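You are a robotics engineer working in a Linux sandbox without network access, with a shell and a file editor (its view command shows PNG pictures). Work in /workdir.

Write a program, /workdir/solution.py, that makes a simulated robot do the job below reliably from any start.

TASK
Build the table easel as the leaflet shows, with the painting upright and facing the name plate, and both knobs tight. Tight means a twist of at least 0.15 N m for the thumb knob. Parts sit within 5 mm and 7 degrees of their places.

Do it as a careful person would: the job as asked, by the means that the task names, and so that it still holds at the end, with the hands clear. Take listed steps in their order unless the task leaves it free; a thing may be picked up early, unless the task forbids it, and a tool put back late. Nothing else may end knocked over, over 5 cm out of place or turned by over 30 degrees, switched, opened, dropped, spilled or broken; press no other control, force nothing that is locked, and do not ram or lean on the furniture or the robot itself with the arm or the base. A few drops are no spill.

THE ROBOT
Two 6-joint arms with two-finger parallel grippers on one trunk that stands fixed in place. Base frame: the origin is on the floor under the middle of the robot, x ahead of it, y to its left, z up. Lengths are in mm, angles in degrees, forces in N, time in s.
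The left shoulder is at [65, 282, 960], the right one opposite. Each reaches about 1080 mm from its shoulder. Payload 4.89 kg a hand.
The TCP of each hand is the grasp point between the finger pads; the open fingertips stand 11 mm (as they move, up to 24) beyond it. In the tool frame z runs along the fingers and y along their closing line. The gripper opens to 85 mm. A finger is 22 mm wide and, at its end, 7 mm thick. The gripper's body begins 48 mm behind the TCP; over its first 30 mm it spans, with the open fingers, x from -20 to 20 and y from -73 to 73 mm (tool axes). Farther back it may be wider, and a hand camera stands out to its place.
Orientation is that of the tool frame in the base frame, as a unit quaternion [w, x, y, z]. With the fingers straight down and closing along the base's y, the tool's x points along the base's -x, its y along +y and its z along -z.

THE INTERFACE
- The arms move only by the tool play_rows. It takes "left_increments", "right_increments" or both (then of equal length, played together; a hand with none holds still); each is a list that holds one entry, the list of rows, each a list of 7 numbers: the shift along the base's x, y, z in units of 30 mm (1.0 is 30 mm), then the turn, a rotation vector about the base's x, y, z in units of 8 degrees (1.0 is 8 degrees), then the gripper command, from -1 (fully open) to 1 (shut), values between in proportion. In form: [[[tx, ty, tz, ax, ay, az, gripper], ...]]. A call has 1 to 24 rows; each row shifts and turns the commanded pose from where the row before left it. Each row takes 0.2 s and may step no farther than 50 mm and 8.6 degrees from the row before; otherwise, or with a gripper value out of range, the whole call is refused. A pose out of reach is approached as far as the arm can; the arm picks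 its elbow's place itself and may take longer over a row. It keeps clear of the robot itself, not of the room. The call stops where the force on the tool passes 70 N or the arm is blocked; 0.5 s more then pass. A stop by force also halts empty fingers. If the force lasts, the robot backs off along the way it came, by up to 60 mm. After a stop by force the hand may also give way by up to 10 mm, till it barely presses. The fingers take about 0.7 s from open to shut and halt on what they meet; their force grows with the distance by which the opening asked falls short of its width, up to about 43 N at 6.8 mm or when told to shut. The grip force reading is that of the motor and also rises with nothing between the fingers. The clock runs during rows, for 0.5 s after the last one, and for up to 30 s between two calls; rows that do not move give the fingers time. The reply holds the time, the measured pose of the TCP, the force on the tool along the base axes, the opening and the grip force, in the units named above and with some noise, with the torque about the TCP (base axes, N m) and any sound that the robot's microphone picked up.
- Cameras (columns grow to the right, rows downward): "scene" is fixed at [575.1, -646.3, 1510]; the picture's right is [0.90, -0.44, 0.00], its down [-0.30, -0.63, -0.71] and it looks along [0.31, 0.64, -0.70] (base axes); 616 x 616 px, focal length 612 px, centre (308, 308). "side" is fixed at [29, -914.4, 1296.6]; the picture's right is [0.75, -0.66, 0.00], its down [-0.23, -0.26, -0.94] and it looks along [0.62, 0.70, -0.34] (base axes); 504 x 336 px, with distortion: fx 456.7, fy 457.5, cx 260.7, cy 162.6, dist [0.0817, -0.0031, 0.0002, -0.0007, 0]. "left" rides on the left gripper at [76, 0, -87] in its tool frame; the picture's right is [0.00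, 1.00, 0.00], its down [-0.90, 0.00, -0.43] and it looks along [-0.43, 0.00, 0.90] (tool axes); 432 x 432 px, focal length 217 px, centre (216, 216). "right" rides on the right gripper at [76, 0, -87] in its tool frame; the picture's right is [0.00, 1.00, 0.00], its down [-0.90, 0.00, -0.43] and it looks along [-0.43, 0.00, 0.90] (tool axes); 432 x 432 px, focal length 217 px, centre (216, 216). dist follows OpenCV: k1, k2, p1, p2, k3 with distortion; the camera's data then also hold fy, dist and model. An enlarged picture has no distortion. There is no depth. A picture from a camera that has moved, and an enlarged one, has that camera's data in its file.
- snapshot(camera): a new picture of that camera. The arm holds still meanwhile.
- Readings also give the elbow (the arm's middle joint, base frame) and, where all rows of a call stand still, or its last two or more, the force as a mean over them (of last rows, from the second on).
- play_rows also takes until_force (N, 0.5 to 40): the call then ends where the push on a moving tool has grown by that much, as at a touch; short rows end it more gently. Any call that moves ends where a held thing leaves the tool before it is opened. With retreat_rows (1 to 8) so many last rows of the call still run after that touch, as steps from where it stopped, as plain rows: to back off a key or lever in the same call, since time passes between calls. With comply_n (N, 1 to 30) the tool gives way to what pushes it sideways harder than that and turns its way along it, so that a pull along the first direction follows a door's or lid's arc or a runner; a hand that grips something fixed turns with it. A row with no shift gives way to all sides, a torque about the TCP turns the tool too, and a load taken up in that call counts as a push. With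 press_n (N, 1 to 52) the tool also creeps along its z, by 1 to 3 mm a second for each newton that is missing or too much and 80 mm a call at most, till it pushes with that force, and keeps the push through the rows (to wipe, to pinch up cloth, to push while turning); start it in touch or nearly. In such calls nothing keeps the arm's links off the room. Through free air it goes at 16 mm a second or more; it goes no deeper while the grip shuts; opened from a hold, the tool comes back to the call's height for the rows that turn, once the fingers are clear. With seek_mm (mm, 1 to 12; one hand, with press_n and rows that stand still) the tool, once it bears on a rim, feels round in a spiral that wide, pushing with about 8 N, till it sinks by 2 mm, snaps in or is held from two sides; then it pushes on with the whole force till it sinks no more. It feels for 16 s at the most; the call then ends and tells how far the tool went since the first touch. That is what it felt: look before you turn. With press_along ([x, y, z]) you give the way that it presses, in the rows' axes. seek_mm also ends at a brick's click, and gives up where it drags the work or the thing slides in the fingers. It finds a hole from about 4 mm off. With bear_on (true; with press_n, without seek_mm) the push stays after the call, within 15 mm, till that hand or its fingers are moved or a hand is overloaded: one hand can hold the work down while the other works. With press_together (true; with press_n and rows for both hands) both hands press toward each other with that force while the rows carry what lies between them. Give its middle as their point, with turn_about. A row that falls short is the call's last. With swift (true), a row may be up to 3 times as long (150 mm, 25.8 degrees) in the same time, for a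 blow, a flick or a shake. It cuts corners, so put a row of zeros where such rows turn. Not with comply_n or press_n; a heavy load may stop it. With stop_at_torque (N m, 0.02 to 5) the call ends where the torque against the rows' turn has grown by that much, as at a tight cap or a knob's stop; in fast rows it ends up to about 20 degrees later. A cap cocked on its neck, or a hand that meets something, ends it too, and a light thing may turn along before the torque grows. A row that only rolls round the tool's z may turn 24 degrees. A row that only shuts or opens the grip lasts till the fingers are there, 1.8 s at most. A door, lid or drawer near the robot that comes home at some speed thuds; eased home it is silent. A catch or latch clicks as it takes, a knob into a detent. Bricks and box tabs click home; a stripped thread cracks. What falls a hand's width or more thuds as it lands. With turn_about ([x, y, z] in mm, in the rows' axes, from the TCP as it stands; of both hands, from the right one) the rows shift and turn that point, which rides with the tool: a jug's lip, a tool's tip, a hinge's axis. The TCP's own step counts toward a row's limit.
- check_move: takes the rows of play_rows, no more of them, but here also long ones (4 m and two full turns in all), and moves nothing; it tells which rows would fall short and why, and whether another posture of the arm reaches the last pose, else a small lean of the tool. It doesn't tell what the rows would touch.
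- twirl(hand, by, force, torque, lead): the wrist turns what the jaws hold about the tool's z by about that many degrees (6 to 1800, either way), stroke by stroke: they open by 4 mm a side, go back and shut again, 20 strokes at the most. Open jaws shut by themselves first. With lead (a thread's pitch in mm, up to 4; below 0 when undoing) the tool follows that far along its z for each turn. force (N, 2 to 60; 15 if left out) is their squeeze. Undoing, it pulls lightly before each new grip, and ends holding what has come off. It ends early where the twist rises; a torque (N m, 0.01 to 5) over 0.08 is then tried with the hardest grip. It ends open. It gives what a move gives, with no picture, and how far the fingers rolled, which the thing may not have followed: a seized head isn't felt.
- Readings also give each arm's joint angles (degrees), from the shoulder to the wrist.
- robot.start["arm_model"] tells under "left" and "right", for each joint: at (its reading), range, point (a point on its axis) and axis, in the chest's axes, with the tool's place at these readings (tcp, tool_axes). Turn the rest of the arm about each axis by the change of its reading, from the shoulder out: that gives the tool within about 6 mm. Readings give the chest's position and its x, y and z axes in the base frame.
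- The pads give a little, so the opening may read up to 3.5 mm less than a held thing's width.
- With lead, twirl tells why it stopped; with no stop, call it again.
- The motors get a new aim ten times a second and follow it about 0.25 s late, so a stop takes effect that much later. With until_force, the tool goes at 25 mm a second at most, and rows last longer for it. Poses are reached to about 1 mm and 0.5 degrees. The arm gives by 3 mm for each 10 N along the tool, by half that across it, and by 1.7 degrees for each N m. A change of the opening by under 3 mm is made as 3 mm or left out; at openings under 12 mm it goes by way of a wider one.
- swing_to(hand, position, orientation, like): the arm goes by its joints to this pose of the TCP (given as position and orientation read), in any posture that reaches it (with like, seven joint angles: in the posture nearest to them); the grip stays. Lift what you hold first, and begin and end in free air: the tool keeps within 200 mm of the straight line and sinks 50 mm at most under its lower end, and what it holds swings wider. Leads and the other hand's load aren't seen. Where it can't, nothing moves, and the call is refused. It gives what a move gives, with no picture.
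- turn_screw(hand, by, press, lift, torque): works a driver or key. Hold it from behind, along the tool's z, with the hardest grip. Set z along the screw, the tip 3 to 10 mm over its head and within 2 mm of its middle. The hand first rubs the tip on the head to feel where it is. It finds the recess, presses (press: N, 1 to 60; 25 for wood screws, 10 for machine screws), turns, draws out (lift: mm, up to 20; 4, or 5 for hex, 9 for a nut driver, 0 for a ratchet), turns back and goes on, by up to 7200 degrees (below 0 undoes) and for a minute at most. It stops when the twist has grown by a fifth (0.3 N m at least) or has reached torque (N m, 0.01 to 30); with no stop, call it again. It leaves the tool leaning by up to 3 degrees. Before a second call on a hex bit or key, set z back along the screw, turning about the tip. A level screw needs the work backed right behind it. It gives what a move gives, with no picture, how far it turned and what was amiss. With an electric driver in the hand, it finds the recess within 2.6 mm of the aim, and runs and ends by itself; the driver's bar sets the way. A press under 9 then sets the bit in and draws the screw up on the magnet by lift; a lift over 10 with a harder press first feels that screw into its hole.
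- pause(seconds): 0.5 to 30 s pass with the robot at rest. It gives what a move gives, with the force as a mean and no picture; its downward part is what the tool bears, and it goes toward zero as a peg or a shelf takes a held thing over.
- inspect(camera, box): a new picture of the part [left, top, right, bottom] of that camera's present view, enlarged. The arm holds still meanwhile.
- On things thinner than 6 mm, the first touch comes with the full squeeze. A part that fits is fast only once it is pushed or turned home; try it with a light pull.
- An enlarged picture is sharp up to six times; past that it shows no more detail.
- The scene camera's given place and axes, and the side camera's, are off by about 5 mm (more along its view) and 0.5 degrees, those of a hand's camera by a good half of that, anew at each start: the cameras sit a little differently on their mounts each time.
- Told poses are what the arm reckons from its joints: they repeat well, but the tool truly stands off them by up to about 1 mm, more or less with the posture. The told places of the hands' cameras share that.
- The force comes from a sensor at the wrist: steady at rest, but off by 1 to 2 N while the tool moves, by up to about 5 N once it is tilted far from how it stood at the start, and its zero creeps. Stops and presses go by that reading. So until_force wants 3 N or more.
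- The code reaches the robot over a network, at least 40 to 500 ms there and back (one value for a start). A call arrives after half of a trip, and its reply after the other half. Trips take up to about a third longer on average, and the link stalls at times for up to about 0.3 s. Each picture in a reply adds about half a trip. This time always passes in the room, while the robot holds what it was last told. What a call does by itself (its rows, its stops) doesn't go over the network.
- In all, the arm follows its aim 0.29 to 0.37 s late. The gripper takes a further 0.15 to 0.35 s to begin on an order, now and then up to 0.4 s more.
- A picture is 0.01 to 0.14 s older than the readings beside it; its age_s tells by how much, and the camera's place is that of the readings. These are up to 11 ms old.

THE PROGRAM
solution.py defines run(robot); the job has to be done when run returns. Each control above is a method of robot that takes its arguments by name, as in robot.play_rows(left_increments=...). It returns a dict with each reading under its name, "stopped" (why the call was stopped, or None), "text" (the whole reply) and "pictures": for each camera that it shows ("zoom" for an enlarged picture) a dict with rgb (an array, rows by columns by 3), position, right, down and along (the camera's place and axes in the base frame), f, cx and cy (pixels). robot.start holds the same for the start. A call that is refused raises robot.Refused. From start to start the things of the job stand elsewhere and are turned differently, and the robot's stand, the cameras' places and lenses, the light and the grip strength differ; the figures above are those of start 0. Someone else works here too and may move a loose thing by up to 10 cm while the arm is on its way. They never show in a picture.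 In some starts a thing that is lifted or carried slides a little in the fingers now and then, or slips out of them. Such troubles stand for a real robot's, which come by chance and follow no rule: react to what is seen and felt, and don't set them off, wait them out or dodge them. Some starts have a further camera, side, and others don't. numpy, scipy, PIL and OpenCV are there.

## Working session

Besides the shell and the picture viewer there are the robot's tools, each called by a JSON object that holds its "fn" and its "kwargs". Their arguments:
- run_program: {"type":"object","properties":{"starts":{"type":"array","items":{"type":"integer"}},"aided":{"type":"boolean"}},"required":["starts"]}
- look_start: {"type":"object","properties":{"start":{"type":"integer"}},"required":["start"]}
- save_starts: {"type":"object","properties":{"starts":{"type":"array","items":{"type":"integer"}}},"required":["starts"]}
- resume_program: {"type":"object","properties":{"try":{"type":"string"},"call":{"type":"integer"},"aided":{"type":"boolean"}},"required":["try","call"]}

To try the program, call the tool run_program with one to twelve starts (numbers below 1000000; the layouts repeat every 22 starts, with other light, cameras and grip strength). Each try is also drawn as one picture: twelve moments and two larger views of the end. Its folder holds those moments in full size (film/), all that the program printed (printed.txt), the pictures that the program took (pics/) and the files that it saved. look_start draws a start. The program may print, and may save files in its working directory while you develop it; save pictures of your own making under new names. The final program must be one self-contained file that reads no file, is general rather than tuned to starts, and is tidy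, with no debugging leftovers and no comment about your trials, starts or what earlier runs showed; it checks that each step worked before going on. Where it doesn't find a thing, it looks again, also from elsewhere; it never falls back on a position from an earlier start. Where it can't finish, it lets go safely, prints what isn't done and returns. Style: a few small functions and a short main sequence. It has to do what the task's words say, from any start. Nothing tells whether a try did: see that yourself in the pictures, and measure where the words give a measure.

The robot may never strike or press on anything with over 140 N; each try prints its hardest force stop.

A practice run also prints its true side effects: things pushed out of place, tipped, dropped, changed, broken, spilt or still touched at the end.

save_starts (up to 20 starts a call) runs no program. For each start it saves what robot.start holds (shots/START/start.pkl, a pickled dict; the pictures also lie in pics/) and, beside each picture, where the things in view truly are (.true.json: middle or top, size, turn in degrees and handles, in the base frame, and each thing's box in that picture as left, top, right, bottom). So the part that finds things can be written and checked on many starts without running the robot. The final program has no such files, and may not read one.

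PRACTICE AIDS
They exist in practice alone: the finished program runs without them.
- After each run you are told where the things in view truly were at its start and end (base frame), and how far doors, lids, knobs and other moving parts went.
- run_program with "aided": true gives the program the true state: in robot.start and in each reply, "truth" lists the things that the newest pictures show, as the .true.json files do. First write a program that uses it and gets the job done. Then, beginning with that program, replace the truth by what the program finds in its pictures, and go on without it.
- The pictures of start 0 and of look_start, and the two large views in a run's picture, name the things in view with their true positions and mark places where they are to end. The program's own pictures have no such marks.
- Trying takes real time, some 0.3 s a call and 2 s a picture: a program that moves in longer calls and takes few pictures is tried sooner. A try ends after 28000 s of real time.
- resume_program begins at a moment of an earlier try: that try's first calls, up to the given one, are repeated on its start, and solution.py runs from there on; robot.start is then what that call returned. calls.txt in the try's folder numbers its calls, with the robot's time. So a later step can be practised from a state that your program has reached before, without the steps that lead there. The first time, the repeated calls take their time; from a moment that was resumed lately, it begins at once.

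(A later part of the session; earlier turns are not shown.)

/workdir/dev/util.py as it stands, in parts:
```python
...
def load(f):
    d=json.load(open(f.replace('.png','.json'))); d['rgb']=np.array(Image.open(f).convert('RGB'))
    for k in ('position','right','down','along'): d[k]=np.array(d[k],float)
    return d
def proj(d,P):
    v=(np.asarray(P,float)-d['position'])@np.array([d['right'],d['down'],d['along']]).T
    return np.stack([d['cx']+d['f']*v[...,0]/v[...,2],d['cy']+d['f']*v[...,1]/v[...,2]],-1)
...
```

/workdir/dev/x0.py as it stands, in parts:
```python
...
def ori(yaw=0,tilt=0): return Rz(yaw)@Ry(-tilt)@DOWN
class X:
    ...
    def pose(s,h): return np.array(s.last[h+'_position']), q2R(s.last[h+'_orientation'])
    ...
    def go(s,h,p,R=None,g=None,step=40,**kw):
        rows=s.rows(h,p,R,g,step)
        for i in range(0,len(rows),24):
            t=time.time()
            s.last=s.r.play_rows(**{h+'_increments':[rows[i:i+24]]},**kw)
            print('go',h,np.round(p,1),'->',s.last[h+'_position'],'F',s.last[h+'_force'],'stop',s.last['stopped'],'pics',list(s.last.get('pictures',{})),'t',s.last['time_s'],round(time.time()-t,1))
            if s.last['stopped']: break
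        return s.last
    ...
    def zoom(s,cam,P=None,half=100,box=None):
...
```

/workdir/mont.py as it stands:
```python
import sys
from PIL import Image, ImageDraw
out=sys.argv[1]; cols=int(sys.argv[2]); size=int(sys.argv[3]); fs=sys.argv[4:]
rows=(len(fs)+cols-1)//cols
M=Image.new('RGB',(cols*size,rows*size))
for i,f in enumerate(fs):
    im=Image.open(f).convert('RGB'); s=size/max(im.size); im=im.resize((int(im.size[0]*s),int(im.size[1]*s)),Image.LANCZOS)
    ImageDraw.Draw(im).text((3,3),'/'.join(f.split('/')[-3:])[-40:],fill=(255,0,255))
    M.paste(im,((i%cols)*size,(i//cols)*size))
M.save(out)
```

```bash
cd /workdir; head -26 runs/004_start8/printed.txt | cut -c1-260; P=runs/004_start8/pics; python mont.py /tmp/m.png 3 500 $(ls $P/*zoom.png | head -3)  $(ls $P/*scene.png | sed -n '2p;4p;7p')
```

```text
go left [ 700   94 1020] -> [699.2, 93.7, 1020.1] F [-0.1, 0.6, 0.5] stop None pics [] t 2.2 2.3
go left [884  94 850] -> [884.1, 94.3, 849.9] F [-0.4, 0.2, 0.4] stop None pics [] t 4.9 2.8
go left [884  94 795] -> [884.3, 93.8, 795.2] F [0.3, 0.5, 0.6] stop None pics [] t 6.2 1.4
go left [884  94 770] -> [884.4, 93.6, 782.5] F [-1.0, 0.3, 2.3] stop stopped in row 6 (left hand): the force on the tool changed by as much as was asked; the commanded pose now lies on the row's line, as far along as the tool got pics [] t 8.3 3.1
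time_s: 8.3
left_position: [884.4, 93.6, 782.5]
left_orientation: [0.001, 0.566, 0.824, -0.001]
left_force: [-1.0, 0.3, 2.3]
left_moment: [-0.01, -0.08, 0.0]
left_opening: 81.6
left_finger_force: 0.5
left_joint angles: [12.8, 68.4, 0.0, 35.3, 103.7, 89.8, -56.1]
left_elbow: [443.9, 325.0, 1117.0]
ri
[([884.0, 94.0, 755.0], -159.0)]
10 [-0.1, 0, 0, 0, 0, 0] [856.5, 93.4, 782.6] [0.005, 0.564, 0.826, 0.006] [5.1, -1.7, 9.1] [0.06, -0.11, -0.11] None 12.4
[([884.0, 94.0, 755.0], -159.0)]
25 [-0.1, 0, 0, 0, 0, 0] [851.6, 92.6, 782.8] [0.004, 0.565, 0.825, 0.004] [-7.2, 0.9, 11.9] [-0.16, 0.47, -0.13] stopped in row 8 (left hand): the force on the tool passed its limit at 70 N (the readings are from after the stop); the commanded pose is now the
[([884.0, 94.0, 755.0], -159.0)]
25 [0, 0, 0, 0, 0, -0.25] [857.2, 94.0, 776.7] [0.018, 0.695, 0.719, 0.016] [4.0, 3.8, 20.3] [0.11, -0.43, 0.22] None 19.2
[([884.0, 94.0, 755.0], -159.0)]
25 [0, -0.1, 0, 0, 0, 0] [855.8, 71.5, 762.2] [0.011, 0.699, 0.715, 0.009] [1.3, -1.9, 8.1] [0.03, 0.04, 0.01] stopped in row 13 (left hand): the held thing left the tool; the commanded pose is now the measured one 22.8
[([884.0, 94.0, 755.0], -159.0)]
45 [0, 0, 0, 0, 0, -0.25] [855.6, 67.0, 755.4] [0.001, 0.803, 0.595, 0.002] [1.7, -15.1, 42.5] [0.61, 1.62, 1.14] None 26.9
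[([884.0, 95.0, 755.0], -159.0)]
6 [0, 0, 0, 0, 0, -0.25] [856.4, 73.6, 761.1] [0.011, 0.901, 0.434, 0.006] [0.7, 1.1, 9.4] [-0.06, 0.0, -0.03] None 31.9
```

View /tmp/m.png

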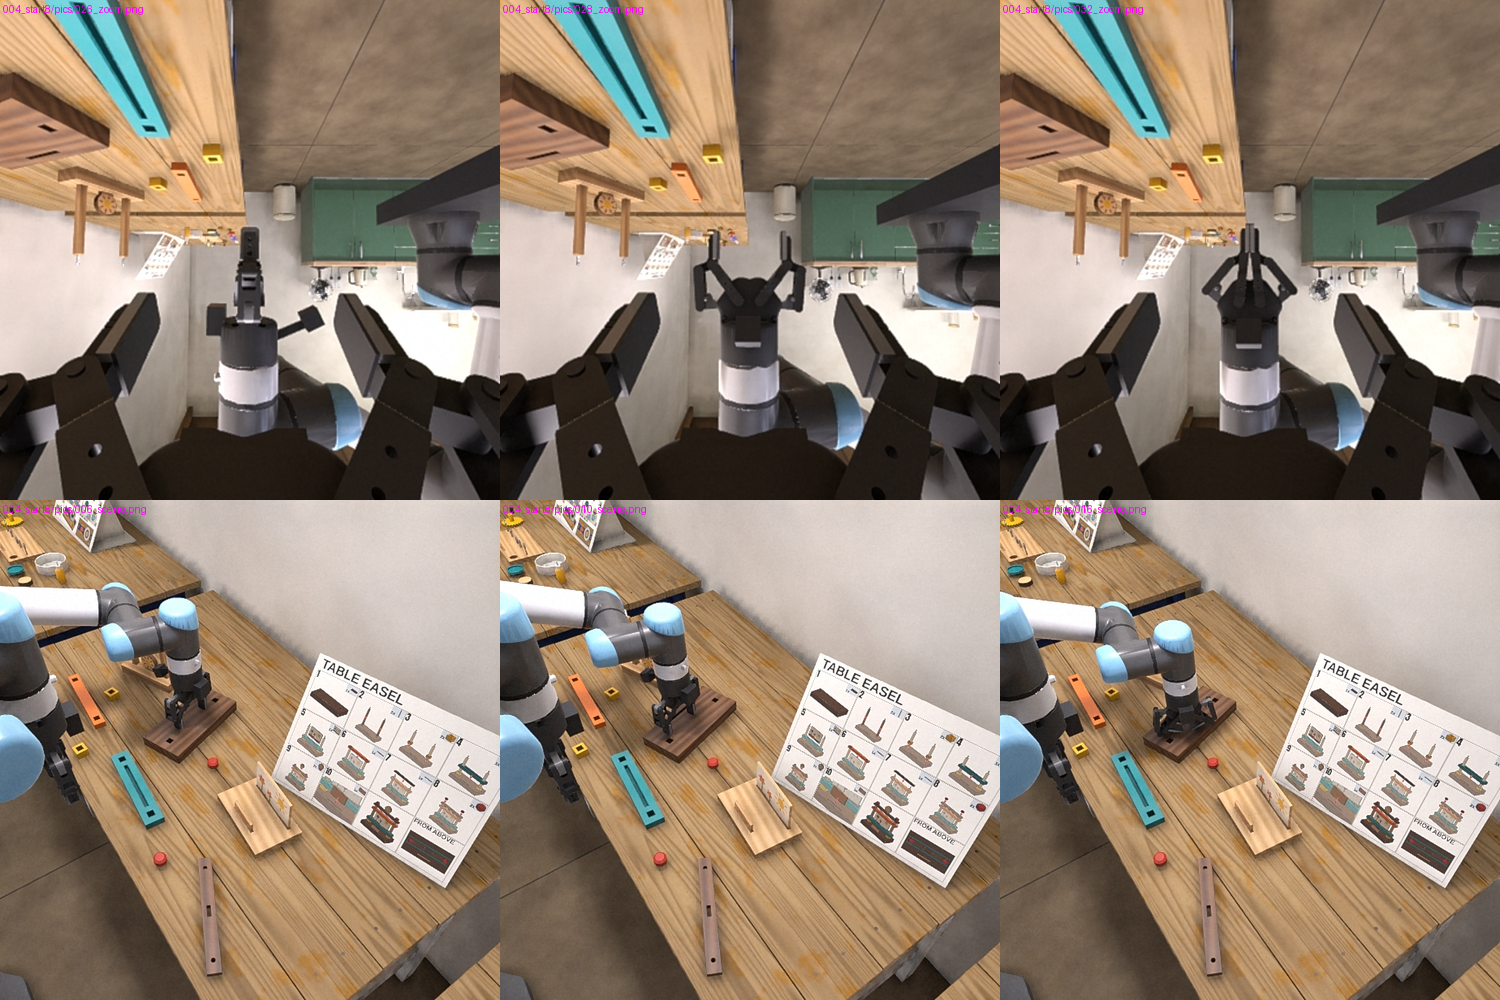

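```bash
cd /workdir; cat dev/x0.py - > solution.py <<'EOF'
def base(x):
    r=x.r.snapshot(camera='scene')
    print([ (t['centre'],t['yaw']) for t in r['truth'] if t['name']=='easel base'])
def run(robot):
    x=X(robot); h='left'
    # start 13: base 841,-6 yaw -91
    x.go(h,[700,100,1020],ori(0,0))
    x.go(h,[841,135,900],ori(-1,0),g=1)
    x.go(h,[835,122,900],ori(-1,0),g=1)
    x.go(h,[841,122,800])
    base(x)
    x.go(h,[841,122,785],step=4,until_force=4)
    x.go(h,[841,122,900])
    h='right'
    x.go('left',[600,300,1050])
    x.go(h,[841,-145,950],ori(-1,0),g=1)
    x.go(h,[841,-145,768])
    for i in range(8):
        p,R=x.pose(h)
        r=x.go(h,p+[0,8,0],step=2,until_force=20); print(r['right_moment']); base(x)
    x.go(h,x.pose(h)[0]+[0,-10,0])
    x.go(h,x.pose(h)[0]+[0,0,150])
    x.go(h,[915,0,900],ori(10,20))
    x.go(h,[915,0,765],ori(10,20))
    for i in range(7):
        p,R=x.pose(h)
        r=x.go(h,p+[-12,0,0],step=3,until_force=20); print(r['right_moment']); base(x)
    x.go(h,x.pose(h)[0]+[10,0,0])
    x.go(h,x.pose(h)[0]+[0,0,150])
EOF
```

```text
(no output)
```

{"fn": "run_program", "kwargs": {"starts": [13], "aided": true}}

```text
start 13: the program ran to its end; ended at 54 s after 46 calls; force stops 0; side effects: none; picture: runs/005_start13/film.png
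truly, at the start (base frame, mm): easel base middle [841.0, -6.0, 755.0], turned -91.0 degrees; easel post middle [966.0, 363.0, 839.0], turned -116.0 degrees; collar middle [692.0, 250.0, 750.0], turned -63.0 degrees; easel post middle [917.0, 265.0, 839.0], turned -116.0 degrees; collar middle [834.0, 148.0, 750.0], turned -14.0 degrees; easel ledge middle [714.0, 99.0, 749.0], turned 71.0 degrees; panel painting middle [846.0, -283.0, 791.0], turned -71.0 degrees; clamp bar middle [743.0, 402.0, 748.0], turned -26.0 degrees; top rail middle [696.0, -188.0, 746.0], turned -95.0 degrees; sun crest middle [942.0, 314.0, 787.0], turned -116.0 degrees; stamped name plate middle [780.0, -306.0, 765.0], turned -71.0 degrees; thumb knob middle [941.0, -183.0, 750.0], turned 144.0 degrees; thumb knob middle [646.0, -338.0, 750.0], turned -46.0 degrees; post block middle [942.0, 314.0, 753.0], turned -116.0 degrees; panel block middle [813.0, -295.0, 749.0], turned -71.0 degrees
truly, at the end (base frame, mm): easel base middle [780.0, 55.0, 755.0], turned -109.0 degrees; easel post middle [966.0, 363.0, 839.0], turned -116.0 degrees; collar middle [692.0, 250.0, 750.0], turned -63.0 degrees; easel post middle [917.0, 265.0, 839.0], turned -116.0 degrees; collar middle [834.0, 177.0, 750.0], turned -7.0 degrees; easel ledge middle [714.0, 99.0, 749.0], turned 71.0 degrees; panel painting middle [846.0, -283.0, 791.0], turned -71.0 degrees; clamp bar middle [743.0, 402.0, 748.0], turned -26.0 degrees; top rail middle [696.0, -188.0, 746.0], turned -95.0 degrees; sun crest middle [942.0, 314.0, 787.0], turned -116.0 degrees; stamped name plate middle [780.0, -306.0, 765.0], turned -71.0 degrees; thumb knob middle [941.0, -183.0, 750.0], turned 144.0 degrees; thumb knob middle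 [646.0, -338.0, 750.0], turned -46.0 degrees; panel block middle [813.0, -295.0, 749.0], turned -71.0 degrees; leaflet middle [1137.0, -201.0, 873.0], turned -86.0 degrees; post block middle [942.0, 314.0, 753.0], turned -116.0 degrees

go right [ 841.4 -115.4  768.9] -> [841.8, -115.0, 768.7] F [0.1, -3.6, 0.4] stop None pics [] t 23.8 2.2
[0.03, 0.03, 0.0]
[([842.0, 13.0, 755.0], -90.0)]
go right [ 841.8 -107.   768.7] -> [841.7, -105.9, 768.5] F [-1.2, -4.1, 1.4] stop None pics [] t 25.7 2.3
[0.05, -0.1, 0.0]
[([842.0, 22.0, 755.0], -91.0)]
go right [841.7 -97.9 768.5] -> [841.3, -98.5, 768.3] F [0.2, -3.0, 1.5] stop None pics [] t 27.6 2.2
[0.02, 0.02, -0.03]
[([842.0, 29.0, 755.0], -91.0)]
go right [841.3 -90.5 768.3] -> [841.8, -90.4, 768.7] F [-0.2, -3.2, 1.8] stop None pics [] t 29.5 2.0
[-0.06, -0.01, 0.01]
[([842.0, 37.0, 755.0], -91.0)]
go right [841.8 -82.4 768.7] -> [841.1, -82.1, 768.3] F [-0.6, -4.8, 1.7] stop None pics [] t 31.4 2.1
[0.13, -0.04, 0.01]
[([842.0, 45.0, 755.0], -91.0)]
go right [841.1 -92.1 768.3] -> [841.7, -91.8, 767.9] F [-0.8, 0.0, -0.1] stop None pics [] t 32.7 1.2
go right [841.7 -91.8 917.9] -> [841.2, -91.9, 917.9] F [-0.7, -1.0, -0.8] stop None pics [] t 34.3 1.3
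go right [915   0 900] -> [914.9, 0.6, 899.6] F [-0.2, 0.2, -0.6] stop None pics [] t 35.8 1.6
go right [915   0 765] -> [915.1, -0.5, 766.4] F [-1.0, 0.5, 2.0] stop None pics [] t 37.4 1.5
go right [ 9.031e+02 -5.000e-01  7.664e+02] -> [905.0, -0.9, 767.9] F [4.8, -0.1, 2.6] stop None pics [] t 39.0 2.3
[0.1, -0.01, 0.0]
[([839.0, 46.0, 755.0], -92.0)]
go right [893.   -0.9 767.9] -> [893.6, -1.0, 768.0] F [6.0, -0.7, 4.6] stop None pics [] t 40.9 2.2
[0.06, 0.03, 0.01]
[([829.0, 46.0, 755.0], -95.0)]
go right [881.6  -1.  768. ] -> [881.0, -0.9, 767.8] F [4.2, -0.8, 3.5] stop None pics [] t 42.8 1.9
[0.09, -0.09, -0.01]
[([819.0, 47.0, 755.0], -98.0)]
go right [869.   -0.9 767.8] -> [868.7, -1.3, 767.1] F [4.1, -2.8, 2.7] stop None pics [] t 44.8 2.5
[0.18, 0.01, 0.06]
[([809.0, 48.0, 755.0], -101.0)]
go right [856.7  -1.3 767.1] -> [856.7, -1.0, 766.5] F [3.7, -0.8, 1.7] stop None pics [] t 46.7 2.4
[-0.01, 0.17, -0.02]
[([799.0, 51.0, 755.0], -104.0)]
go right [844.7  -1.  766.5] -> [844.6, -0.6, 766.9] F [5.3, -1.4, 3.5] stop None pics [] t 48.6 3.0
[0.14, -0.01, 0.01]
[([790.0, 53.0, 755.0], -107.0)]
go right [ 8.326e+02 -6.000e-01  7.669e+02] -> [833.1, -1.1, 767.2] F [5.3, -0.4, 3.1] stop None pics [] t 50.5 2.7
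[0.07, -0.01, -0.05]
[([780.0, 55.0, 755.0], -109.0)]
go right [843.1  -1.1 767.2] -> [840.2, -0.3, 766.3] F [-2.1, -0.4, 2.8] stop None pics [] t 51.8 1.2
go right [ 8.402e+02 -3.000e-01  9.163e+02] -> [840.8, -0.3, 915.0] F [-0.7, -0.3, -0.6] stop None pics [] t 53.4 1.2
```

```bash
cd /workdir; cat runs/005_start13/printed.txt | cut -c1-150
```

```text
go left [ 700  100 1020] -> [699.6, 99.8, 1020.1] F [0.0, 0.3, -0.4] stop None pics [] t 2.0 2.1
go left [841 135 900] -> [841.1, 135.2, 899.0] F [0.2, -0.1, 0.1] stop None pics [] t 4.0 1.7
go left [835 122 900] -> [834.9, 122.8, 900.6] F [0.5, 0.2, -0.2] stop None pics [] t 5.0 1.1
go left [841 122 800] -> [841.0, 121.2, 800.8] F [0.0, 1.2, 0.6] stop None pics [] t 6.4 1.4
[([841.0, -6.0, 755.0], -91.0)]
go left [841 122 785] -> [840.9, 121.3, 785.0] F [0.4, -0.1, 0.9] stop None pics [] t 8.3 1.4
go left [841 122 900] -> [841.4, 122.6, 900.2] F [-0.3, -0.1, -0.5] stop None pics [] t 9.7 1.4
go left [ 600  300 1050] -> [599.3, 299.6, 1048.7] F [-0.4, 0.3, -0.1] stop None pics [] t 12.3 2.5
go right [ 841 -145  950] -> [840.2, -144.3, 950.1] F [-0.6, 0.4, 0.2] stop None pics [] t 14.6 2.5
go right [ 841 -145  768] -> [841.6, -145.7, 767.5] F [-0.5, 0.5, -0.1] stop None pics [] t 16.4 1.7
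go right [ 841.6 -137.7  767.5] -> [841.4, -137.3, 767.9] F [-0.2, -0.4, 0.3] stop None pics [] t 18.0 1.4
[0.06, -0.03, 0.0]
[([841.0, -6.0, 755.0], -91.0)]
go right [ 841.4 -129.3  767.9] -> [841.6, -130.8, 768.3] F [-1.0, -4.5, 1.0] stop None pics [] t 19.9 2.2
[0.16, -0.08, 0.0]
[([841.0, -3.0, 755.0], -90.0)]
go right [ 841.6 -122.8  768.3] -> [841.4, -123.4, 768.9] F [0.0, -4.2, 0.8] stop None pics [] t 21.8 2.3
[0.16, -0.08, -0.01]
[([841.0, 4.0, 755.0], -91.0)]
go right [ 841.4 -115.4  768.9] -> [841.8, -115.0, 768.7] F [0.1, -3.6, 0.4] stop None pics [] t 23.8 2.2
[0.03, 0.03, 0.0]
[([842.0, 13.0, 755.0], -90.0)]
go right [ 841.8 -107.   768.7] -> [841.7, -105.9, 768.5] F [-1.2, -4.1, 1.4] stop None pics [] t 25.7 2.3
[0.05, -0.1, 0.0]
[([842.0, 22.0, 755.0], -91.0)]
go right [841.7 -97.9 768.5] -> [841.3, -98.5, 768.3] F [0.2, -3.0, 1.5] stop None pics [] t 27.6 2.2
[0.02, 0.02, -0.03]
[([842.0, 29.0, 755.0], -91.0)]
go right [841.3 -90.5 768.3] -> [841.8, -90.4, 768.7] F [-0.2, -3.2, 1.8] stop None pics [] t 29.5 2.0
[-0.06, -0.01, 0.01]
[([842.0, 37.0, 755.0], -91.0)]
go right [841.8 -82.4 768.7] -> [841.1, -82.1, 768.3] F [-0.6, -4.8, 1.7] stop None pics [] t 31.4 2.1
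[0.13, -0.04, 0.01]
[([842.0, 45.0, 755.0], -91.0)]
go right [841.1 -92.1 768.3] -> [841.7, -91.8, 767.9] F [-0.8, 0.0, -0.1] stop None pics [] t 32.7 1.2
go right [841.7 -91.8 917.9] -> [841.2, -91.9, 917.9] F [-0.7, -1.0, -0.8] stop None pics [] t 34.3 1.3
go right [915   0 900] -> [914.9, 0.6, 899.6] F [-0.2, 0.2, -0.6] stop None pics [] t 35.8 1.6
go right [915   0 765] -> [915.1, -0.5, 766.4] F [-1.0, 0.5, 2.0] stop None pics [] t 37.4 1.5
go right [ 9.031e+02 -5.000e-01  7.664e+02] -> [905.0, -0.9, 767.9] F [4.8, -0.1, 2.6] stop None pics [] t 39.0 2.3
[0.1, -0.01, 0.0]
[([839.0, 46.0, 755.0], -92.0)]
go right [893.   -0.9 767.9] -> [893.6, -1.0, 768.0] F [6.0, -0.7, 4.6] stop None pics [] t 40.9 2.2
[0.06, 0.03, 0.01]
[([829.0, 46.0, 755.0], -95.0)]
go right [881.6  -1.  768. ] -> [881.0, -0.9, 767.8] F [4.2, -0.8, 3.5] stop None pics [] t 42.8 1.9
[0.09, -0.09, -0.01]
[([819.0, 47.0, 755.0], -98.0)]
go right [869.   -0.9 767.8] -> [868.7, -1.3, 767.1] F [4.1, -2.8, 2.7] stop None pics [] t 44.8 2.5
[0.18, 0.01, 0.06]
[([809.0, 48.0, 755.0], -101.0)]
go right [856.7  -1.3 767.1] -> [856.7, -1.0, 766.5] F [3.7, -0.8, 1.7] stop None pics [] t 46.7 2.4
[-0.01, 0.17, -0.02]
[([799.0, 51.0, 755.0], -104.0)]
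go right [844.7  -1.  766.5] -> [844.6, -0.6, 766.9] F [5.3, -1.4, 3.5] stop None pics [] t 48.6 3.0
[0.14, -0.01, 0.01]
[([790.0, 53.0, 755.0], -107.0)]
go right [ 8.326e+02 -6.000e-01  7.669e+02] -> [833.1, -1.1, 767.2] F [5.3, -0.4, 3.1] stop None pics [] t 50.5 2.7
[0.07, -0.01, -0.05]
[([780.0, 55.0, 755.0], -109.0)]
go right [843.1  -1.1 767.2] -> [840.2, -0.3, 766.3] F [-2.1, -0.4, 2.8] stop None pics [] t 51.8 1.2
go right [ 8.402e+02 -3.000e-01  9.163e+02] -> [840.8, -0.3, 915.0] F [-0.7, -0.3, -0.6] stop None pics [] t 53.4 1.2
```

```bash
cd /workdir; cat dev/x0.py - > solution.py <<'EOF'
def run(robot):
    x=X(robot); h='left'
    c,Rc=x.pose(h)
    def mv(d,n=1,still=0,tag='',g=-1,**kw):
        nonlocal c
        d=np.array(d,float); c=c+d
        r=robot.play_rows(left_increments=[[[*map(float,d/n/30),0,0,0,g]]*n+[[0,0,0,0,0,0,g]]*still],**kw); x.last=r
        p,R=x.pose(h)
        print(tag,d,n,still,'err',np.round(p-c,1),np.round(Rot.from_matrix(R@Rc.T).as_rotvec(degrees=True),2),r['left_force'],r['time_s'],r['left_opening'],r['left_finger_force'])
    mv([60,-200,0],8)
    for i in range(3): mv([0,0,0])
    for i in range(3):
        r=robot.pause(seconds=1); print('pause',np.round(np.array(r['left_position'])-c,1),r['left_orientation'])
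    for i in range(4): mv([0.3,0,0])
    for i in range(4): mv([0,-0.3,0])
    for i in range(4): mv([0,0,-2])
    for i in range(4): mv([0,0,-2],4,3)
    for i in range(3): mv([0,0,-4],4,0,until_force=4)
    for i in range(4): mv([0,0,-20*(-1)**i],4,0)
    for i in range(4): mv([0,0,-20*(-1)**i],4,6)
    for i in range(4): mv([30*(-1)**i,0,0],4,0)
    for i in range(2): mv([0,0,-1],1,0,until_force=4)
    for g in (-.75,-.5,-.25,0,.25,.5,.75,.9): mv([0,0,0],g=g,tag=str(g))
    print(repr(x.last['left_position']),repr(x.last['left_orientation']),x.last['left_joint angles'])
    z=x.zoom('left',box=[0,0,432,432]); print(repr(z['position'].tolist()),z['right'].tolist())
EOF
```

```text
(no output)
```

{"fn": "run_program", "kwargs": {"starts": [22]}}

```text
start 22: the program ran to its end; ended at 73 s after 49 calls; force stops 0; side effects: none; picture: runs/006_start22/film.png
truly, at the start (base frame, mm): easel base middle [882.0, 116.0, 755.0], turned 172.0 degrees; easel post middle [880.0, 378.0, 839.0], turned -78.0 degrees; collar middle [870.0, 474.0, 750.0], turned -88.0 degrees; easel post middle [903.0, 271.0, 839.0], turned -78.0 degrees; collar middle [1027.0, 270.0, 750.0], turned 158.0 degrees; easel ledge middle [695.0, 127.0, 749.0], turned -77.0 degrees; panel painting middle [789.0, -150.0, 791.0], turned -114.0 degrees; clamp bar middle [676.0, 407.0, 748.0], turned 75.0 degrees; top rail middle [805.0, -345.0, 746.0], turned 9.0 degrees; sun crest middle [892.0, 325.0, 787.0], turned -78.0 degrees; stamped name plate middle [725.0, -122.0, 765.0], turned -114.0 degrees; thumb knob middle [937.0, -51.0, 750.0], turned -79.0 degrees; thumb knob middle [633.0, -197.0, 750.0], turned -1.0 degrees; panel block middle [757.0, -136.0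, 749.0], turned -114.0 degrees; post block middle [892.0, 325.0, 753.0], turned -78.0 degrees
truly, at the end (base frame, mm): easel base middle [882.0, 116.0, 755.0], turned 172.0 degrees; easel post middle [880.0, 378.0, 839.0], turned -78.0 degrees; collar middle [870.0, 474.0, 750.0], turned -88.0 degrees; easel post middle [903.0, 271.0, 839.0], turned -78.0 degrees; collar middle [1027.0, 270.0, 750.0], turned 158.0 degrees; easel ledge middle [695.0, 127.0, 749.0], turned -77.0 degrees; panel painting middle [789.0, -150.0, 791.0], turned -114.0 degrees; clamp bar middle [676.0, 407.0, 748.0], turned 75.0 degrees; top rail middle [805.0, -345.0, 746.0], turned 9.0 degrees; sun crest middle [892.0, 325.0, 787.0], turned -78.0 degrees; stamped name plate middle [725.0, -122.0, 765.0], turned -114.0 degrees; thumb knob middle [937.0, -51.0, 750.0], turned -79.0 degrees; thumb knob middle [633.0, -197.0, 750.0], turned -1.0 degrees; panel block middle [757.0, -136.0, 749.0], turned -114.0 degrees; post block middle [892.0, 325.0, 753.0], turned -78.0 degrees
r [-0.5 -0.6  0.3] [0. 0. 0.] [-0.8, 0.0, -0.5] 32.6 85.1 0.0
 [ 0.  0. -4.] 4 0 err [-0.5 -0.6  0. ] [0. 0. 0.] [-0.9, 0.4, -0.5] 34.2 85.1 0.1
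 [ 0.  0. -4.] 4 0 err [-0.5 -0.7  0.2] [0. 0. 0.] [-0.1, -0.8, 0.0] 35.8 85.1 0.0
 [  0.   0. -20.] 4 0 err [-0.7 -0.6  0.2] [0. 0. 0.] [-0.3, -0.2, 0.8] 37.4 85.1 0.0
 [ 0.  0. 20.] 4 0 err [-0.6  0.2  0.3] [0. 0. 0.] [0.0, -0.5, -1.2] 39.0 85.1 0.1
 [  0.   0. -20.] 4 0 err [-0.6  0.3  0.1] [0. 0. 0.] [-1.0, -0.9, 0.3] 40.6 85.1 0.0
 [ 0.  0. 20.] 4 0 err [-0.5  0.2 -0.4] [0. 0. 0.] [0.2, 0.0, -0.4] 42.1 85.1 0.0
 [  0.   0. -20.] 4 6 err [-0.2  0.1  0.2] [0. 0. 0.] [0.0, -0.7, 0.2] 44.9 85.1 0.0
 [ 0.  0. 20.] 4 6 err [-0.3  0.2 -0.2] [0. 0. 0.] [0.1, -0.3, -1.0] 47.7 85.1 0.1
 [  0.   0. -20.] 4 6 err [-0.4  0.1 -0.1] [0. 0. 0.] [-0.6, -0.4, -0.4] 50.5 85.1 0.0
 [ 0.  0. 20.] 4 6 err [-0.3  0.3 -0.4] [0. 0. 0.] [-0.3, -0.1, -0.4] 53.2 85.1 0.0
 [30.  0.  0.] 4 0 err [-0.5  0.1  0. ] [0. 0. 0.] [0.0, -0.2, -0.2] 54.8 85.1 0.2
 [-30.   0.   0.] 4 0 err [-0.2  0.3  0. ] [0. 0. 0.] [-0.7, 0.0, 0.0] 56.4 85.1 0.0
 [30.  0.  0.] 4 0 err [-0.6  0.5  0.1] [0. 0. 0.] [-0.4, -0.5, -0.7] 58.0 85.1 0.0
 [-30.   0.   0.] 4 0 err [ 0.   0.1 -0.2] [0. 0. 0.] [-0.7, -0.6, -0.7] 59.6 85.1 0.0
 [ 0.  0. -1.] 1 0 err [0.1 0.  0. ] [0. 0. 0.] [0.0, 0.2, -0.8] 60.5 85.1 0.1
 [ 0.  0. -1.] 1 0 err [ 0.1  0.2 -0.3] [0. 0. 0.] [-0.2, 0.0, -0.7] 61.5 85.1 0.2
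-0.75 [0. 0. 0.] 1 0 err [ 0.1  0.2 -0.3] [0. 0. 0.] [0.1, -0.1, -0.4] 62.9 74.3 0.1
-0.5 [0. 0. 0.] 1 0 err [ 0.1  0.2 -0.3] [0. 0. 0.] [-0.9, -0.3, -0.6] 64.2 64.4 0.1
-0.25 [0. 0. 0.] 1 0 err [ 0.1  0.2 -0.3] [0. 0. 0.] [-0.3, -0.1, -0.7] 65.6 53.1 0.0
0 [0. 0. 0.] 1 0 err [ 0.1  0.2 -0.3] [0. 0. 0.] [-0.3, 0.0, -0.3] 67.0 42.3 0.1
0.25 [0. 0. 0.] 1 0 err [ 0.1  0.2 -0.3] [0. 0. 0.] [-0.4, -0.2, -0.2] 68.4 32.4 0.1
0.5 [0. 0. 0.] 1 0 err [ 0.1  0.2 -0.3] [0. 0. 0.] [-0.7, -0.1, -0.5] 69.6 21.2 0.1
0.75 [0. 0. 0.] 1 0 err [ 0.1  0.2 -0.3] [0. 0. 0.] [-0.1, -0.3, -0.4] 71.0 10.3 0.0
0.9 [0. 0. 0.] 1 0 err [ 0.1  0.2 -0.3] [0. 0. 0.] [-0.6, -0.3, -0.7] 72.4 4.4 0.1
[677.2, 132.9, 1047.5] [0.0, 0.001, 1.0, 0.0] [13.6, 25.0, 0.0, 73.2, 98.1, 90.0, 13.5]
zoom left [0, 0, 432, 432] (432, 432, 3) {'position': array([ 601.4,  133.2, 1134.4]), 'right': array([1.3e-03, 1.0e+00, 8.0e-04]), 'down': array([ 0.903 , -0.0015,  0.4298]), 'along': array([ 4.298e-01,  1.000e-04, -9.030e-01]), 'f': 216.8, 'cx': 216.0, 'cy': 216.0, 'age_s': 0.102} 1.2
[601.4, 133.2, 1134.4] [0.0013, 1.0, 0.0008]
```

```bash
cd /workdir; head -42 runs/006_start22/printed.txt | cut -c1-150
```

```text
 [  60. -200.    0.] 8 0 err [-0.1 -0.5  0. ] [0.11 0.11 0.  ] [-0.1, 0.3, -0.2] 2.3 85.1 0.1
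 [0. 0. 0.] 1 0 err [ 0.  -0.2  0.1] [0. 0. 0.] [-0.3, 0.0, 0.0] 3.3 85.1 0.1
 [0. 0. 0.] 1 0 err [ 0.  -0.1  0. ] [0. 0. 0.] [-0.4, 0.2, -0.1] 4.3 85.1 0.0
 [0. 0. 0.] 1 0 err [ 0.  -0.1  0.1] [0. 0. 0.] [-0.5, 0.2, -0.6] 5.3 85.1 0.0
pause [ 0.  -0.1  0. ] [0.0, 0.001, 1.0, 0.0]
pause [ 0.  -0.2  0.1] [0.0, 0.001, 1.0, 0.0]
pause [ 0.  -0.1  0.1] [0.0, 0.001, 1.0, 0.0]
 [0.3 0.  0. ] 1 0 err [-0.3 -0.2  0. ] [0. 0. 0.] [-0.7, 0.1, -0.1] 11.3 85.1 0.1
 [0.3 0.  0. ] 1 0 err [-0.6 -0.1  0.1] [0. 0. 0.] [-0.4, -0.3, -0.2] 12.3 85.1 0.2
 [0.3 0.  0. ] 1 0 err [-0.9 -0.2  0.1] [0. 0. 0.] [-0.6, 0.2, -0.2] 13.2 85.1 0.0
 [0.3 0.  0. ] 1 0 err [-0.4  0.4  0. ] [0. 0. 0.] [-0.8, 0.2, 0.0] 14.3 85.1 0.0
 [ 0.  -0.3  0. ] 1 0 err [ 0.3 -0.3  0.2] [0. 0. 0.] [-0.6, 0.0, 0.4] 15.3 85.1 0.0
 [ 0.  -0.3  0. ] 1 0 err [0.3 0.  0.2] [0. 0. 0.] [-0.8, -0.2, 0.4] 16.3 85.1 0.1
 [ 0.  -0.3  0. ] 1 0 err [0.3 0.3 0.2] [0. 0. 0.] [-0.9, -0.1, 0.3] 17.3 85.1 0.0
 [ 0.  -0.3  0. ] 1 0 err [-0.6 -0.8 -0.2] [0. 0. 0.] [-0.3, -0.1, 0.2] 18.3 85.1 0.0
 [ 0.  0. -2.] 1 0 err [-0.4 -0.6 -0.1] [0. 0. 0.] [-0.5, 0.3, 0.3] 19.3 85.1 0.1
 [ 0.  0. -2.] 1 0 err [-0.6 -0.8 -0.1] [0. 0. 0.] [-0.2, 0.1, 0.6] 20.3 85.1 0.0
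 [ 0.  0. -2.] 1 0 err [-0.6 -0.5  0.3] [0. 0. 0.] [-0.7, 0.0, 0.2] 21.2 85.1 0.1
 [ 0.  0. -2.] 1 0 err [-0.4 -0.5  0.2] [0. 0. 0.] [-0.5, 0.0, 0.2] 22.2 85.1 0.0
 [ 0.  0. -2.] 4 3 err [-0.4 -0.7  0.2] [0. 0. 0.] [-1.1, 0.5, 0.7] 24.4 85.1 0.1
 [ 0.  0. -2.] 4 3 err [-0.6 -0.4  0.3] [0. 0. 0.] [-0.3, 0.0, 0.6] 26.6 85.1 0.1
 [ 0.  0. -2.] 4 3 err [-0.6 -0.6  0. ] [0. 0. 0.] [-0.6, 0.2, 0.4] 28.8 85.1 0.1
 [ 0.  0. -2.] 4 3 err [-0.5 -0.6  0.3] [0. 0. 0.] [-0.6, -0.2, 0.2] 31.0 85.1 0.0
 [ 0.  0. -4.] 4 0 err [-0.5 -0.6  0.3] [0. 0. 0.] [-0.8, 0.0, -0.5] 32.6 85.1 0.0
 [ 0.  0. -4.] 4 0 err [-0.5 -0.6  0. ] [0. 0. 0.] [-0.9, 0.4, -0.5] 34.2 85.1 0.1
 [ 0.  0. -4.] 4 0 err [-0.5 -0.7  0.2] [0. 0. 0.] [-0.1, -0.8, 0.0] 35.8 85.1 0.0
 [  0.   0. -20.] 4 0 err [-0.7 -0.6  0.2] [0. 0. 0.] [-0.3, -0.2, 0.8] 37.4 85.1 0.0
 [ 0.  0. 20.] 4 0 err [-0.6  0.2  0.3] [0. 0. 0.] [0.0, -0.5, -1.2] 39.0 85.1 0.1
 [  0.   0. -20.] 4 0 err [-0.6  0.3  0.1] [0. 0. 0.] [-1.0, -0.9, 0.3] 40.6 85.1 0.0
 [ 0.  0. 20.] 4 0 err [-0.5  0.2 -0.4] [0. 0. 0.] [0.2, 0.0, -0.4] 42.1 85.1 0.0
 [  0.   0. -20.] 4 6 err [-0.2  0.1  0.2] [0. 0. 0.] [0.0, -0.7, 0.2] 44.9 85.1 0.0
 [ 0.  0. 20.] 4 6 err [-0.3  0.2 -0.2] [0. 0. 0.] [0.1, -0.3, -1.0] 47.7 85.1 0.1
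 [  0.   0. -20.] 4 6 err [-0.4  0.1 -0.1] [0. 0. 0.] [-0.6, -0.4, -0.4] 50.5 85.1 0.0
 [ 0.  0. 20.] 4 6 err [-0.3  0.3 -0.4] [0. 0. 0.] [-0.3, -0.1, -0.4] 53.2 85.1 0.0
 [30.  0.  0.] 4 0 err [-0.5  0.1  0. ] [0. 0. 0.] [0.0, -0.2, -0.2] 54.8 85.1 0.2
 [-30.   0.   0.] 4 0 err [-0.2  0.3  0. ] [0. 0. 0.] [-0.7, 0.0, 0.0] 56.4 85.1 0.0
 [30.  0.  0.] 4 0 err [-0.6  0.5  0.1] [0. 0. 0.] [-0.4, -0.5, -0.7] 58.0 85.1 0.0
 [-30.   0.   0.] 4 0 err [ 0.   0.1 -0.2] [0. 0. 0.] [-0.7, -0.6, -0.7] 59.6 85.1 0.0
 [ 0.  0. -1.] 1 0 err [0.1 0.  0. ] [0. 0. 0.] [0.0, 0.2, -0.8] 60.5 85.1 0.1
 [ 0.  0. -1.] 1 0 err [ 0.1  0.2 -0.3] [0. 0. 0.] [-0.2, 0.0, -0.7] 61.5 85.1 0.2
-0.75 [0. 0. 0.] 1 0 err [ 0.1  0.2 -0.3] [0. 0. 0.] [0.1, -0.1, -0.4] 62.9 74.3 0.1
-0.5 [0. 0. 0.] 1 0 err [ 0.1  0.2 -0.3] [0. 0. 0.] [-0.9, -0.3, -0.6] 64.2 64.4 0.1
```

```bash
cd /workdir; python - <<'EOF'
import pickle, numpy as np, cv2
from PIL import Image
import sys; sys.path.insert(0,'dev')
from util import *
ims=[]
for s in range(20):
    d=pickle.load(open(f'shots/{s}/start.pkl','rb'))
    xs=np.arange(1350,450,-4.); ys=np.arange(900,-900,-4.)
    Y,X=np.meshgrid(ys,xs); P=np.stack([X,Y,740+0*X],-1)
    out=np.zeros(X.shape+(3,),'u1')
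    for c in ('left','right','scene'):
        p=d['pictures'][c]; uv=proj(p,P).astype('f4'); n=p['rgb'].shape[0]
        ok=(uv>0).all(-1)&(uv<n-1).all(-1)&((P-p['position'])@p['along']>0)
        if c!='scene': ok&=uv[...,1]<255
        im=cv2.remap(p['rgb'],uv[...,0],uv[...,1],1); out[ok]=im[ok]
    for x in (600,1000): cv2.line(out,(0,(1350-x)//4),(999,(1350-x)//4),(255,0,255))
    for y in (-600,0,600): cv2.line(out,((900-y)//4,0),((900-y)//4,999),(0,255,0))
    cv2.putText(out,str(s),(5,20),0,0.7,(255,255,255),2)
    ims.append(out)
Image.fromarray(np.vstack([np.hstack(ims[i:i+4]) for i in range(0,20,4)])).save('/tmp/m2.png')
EOF
```

```text
(no output)
```

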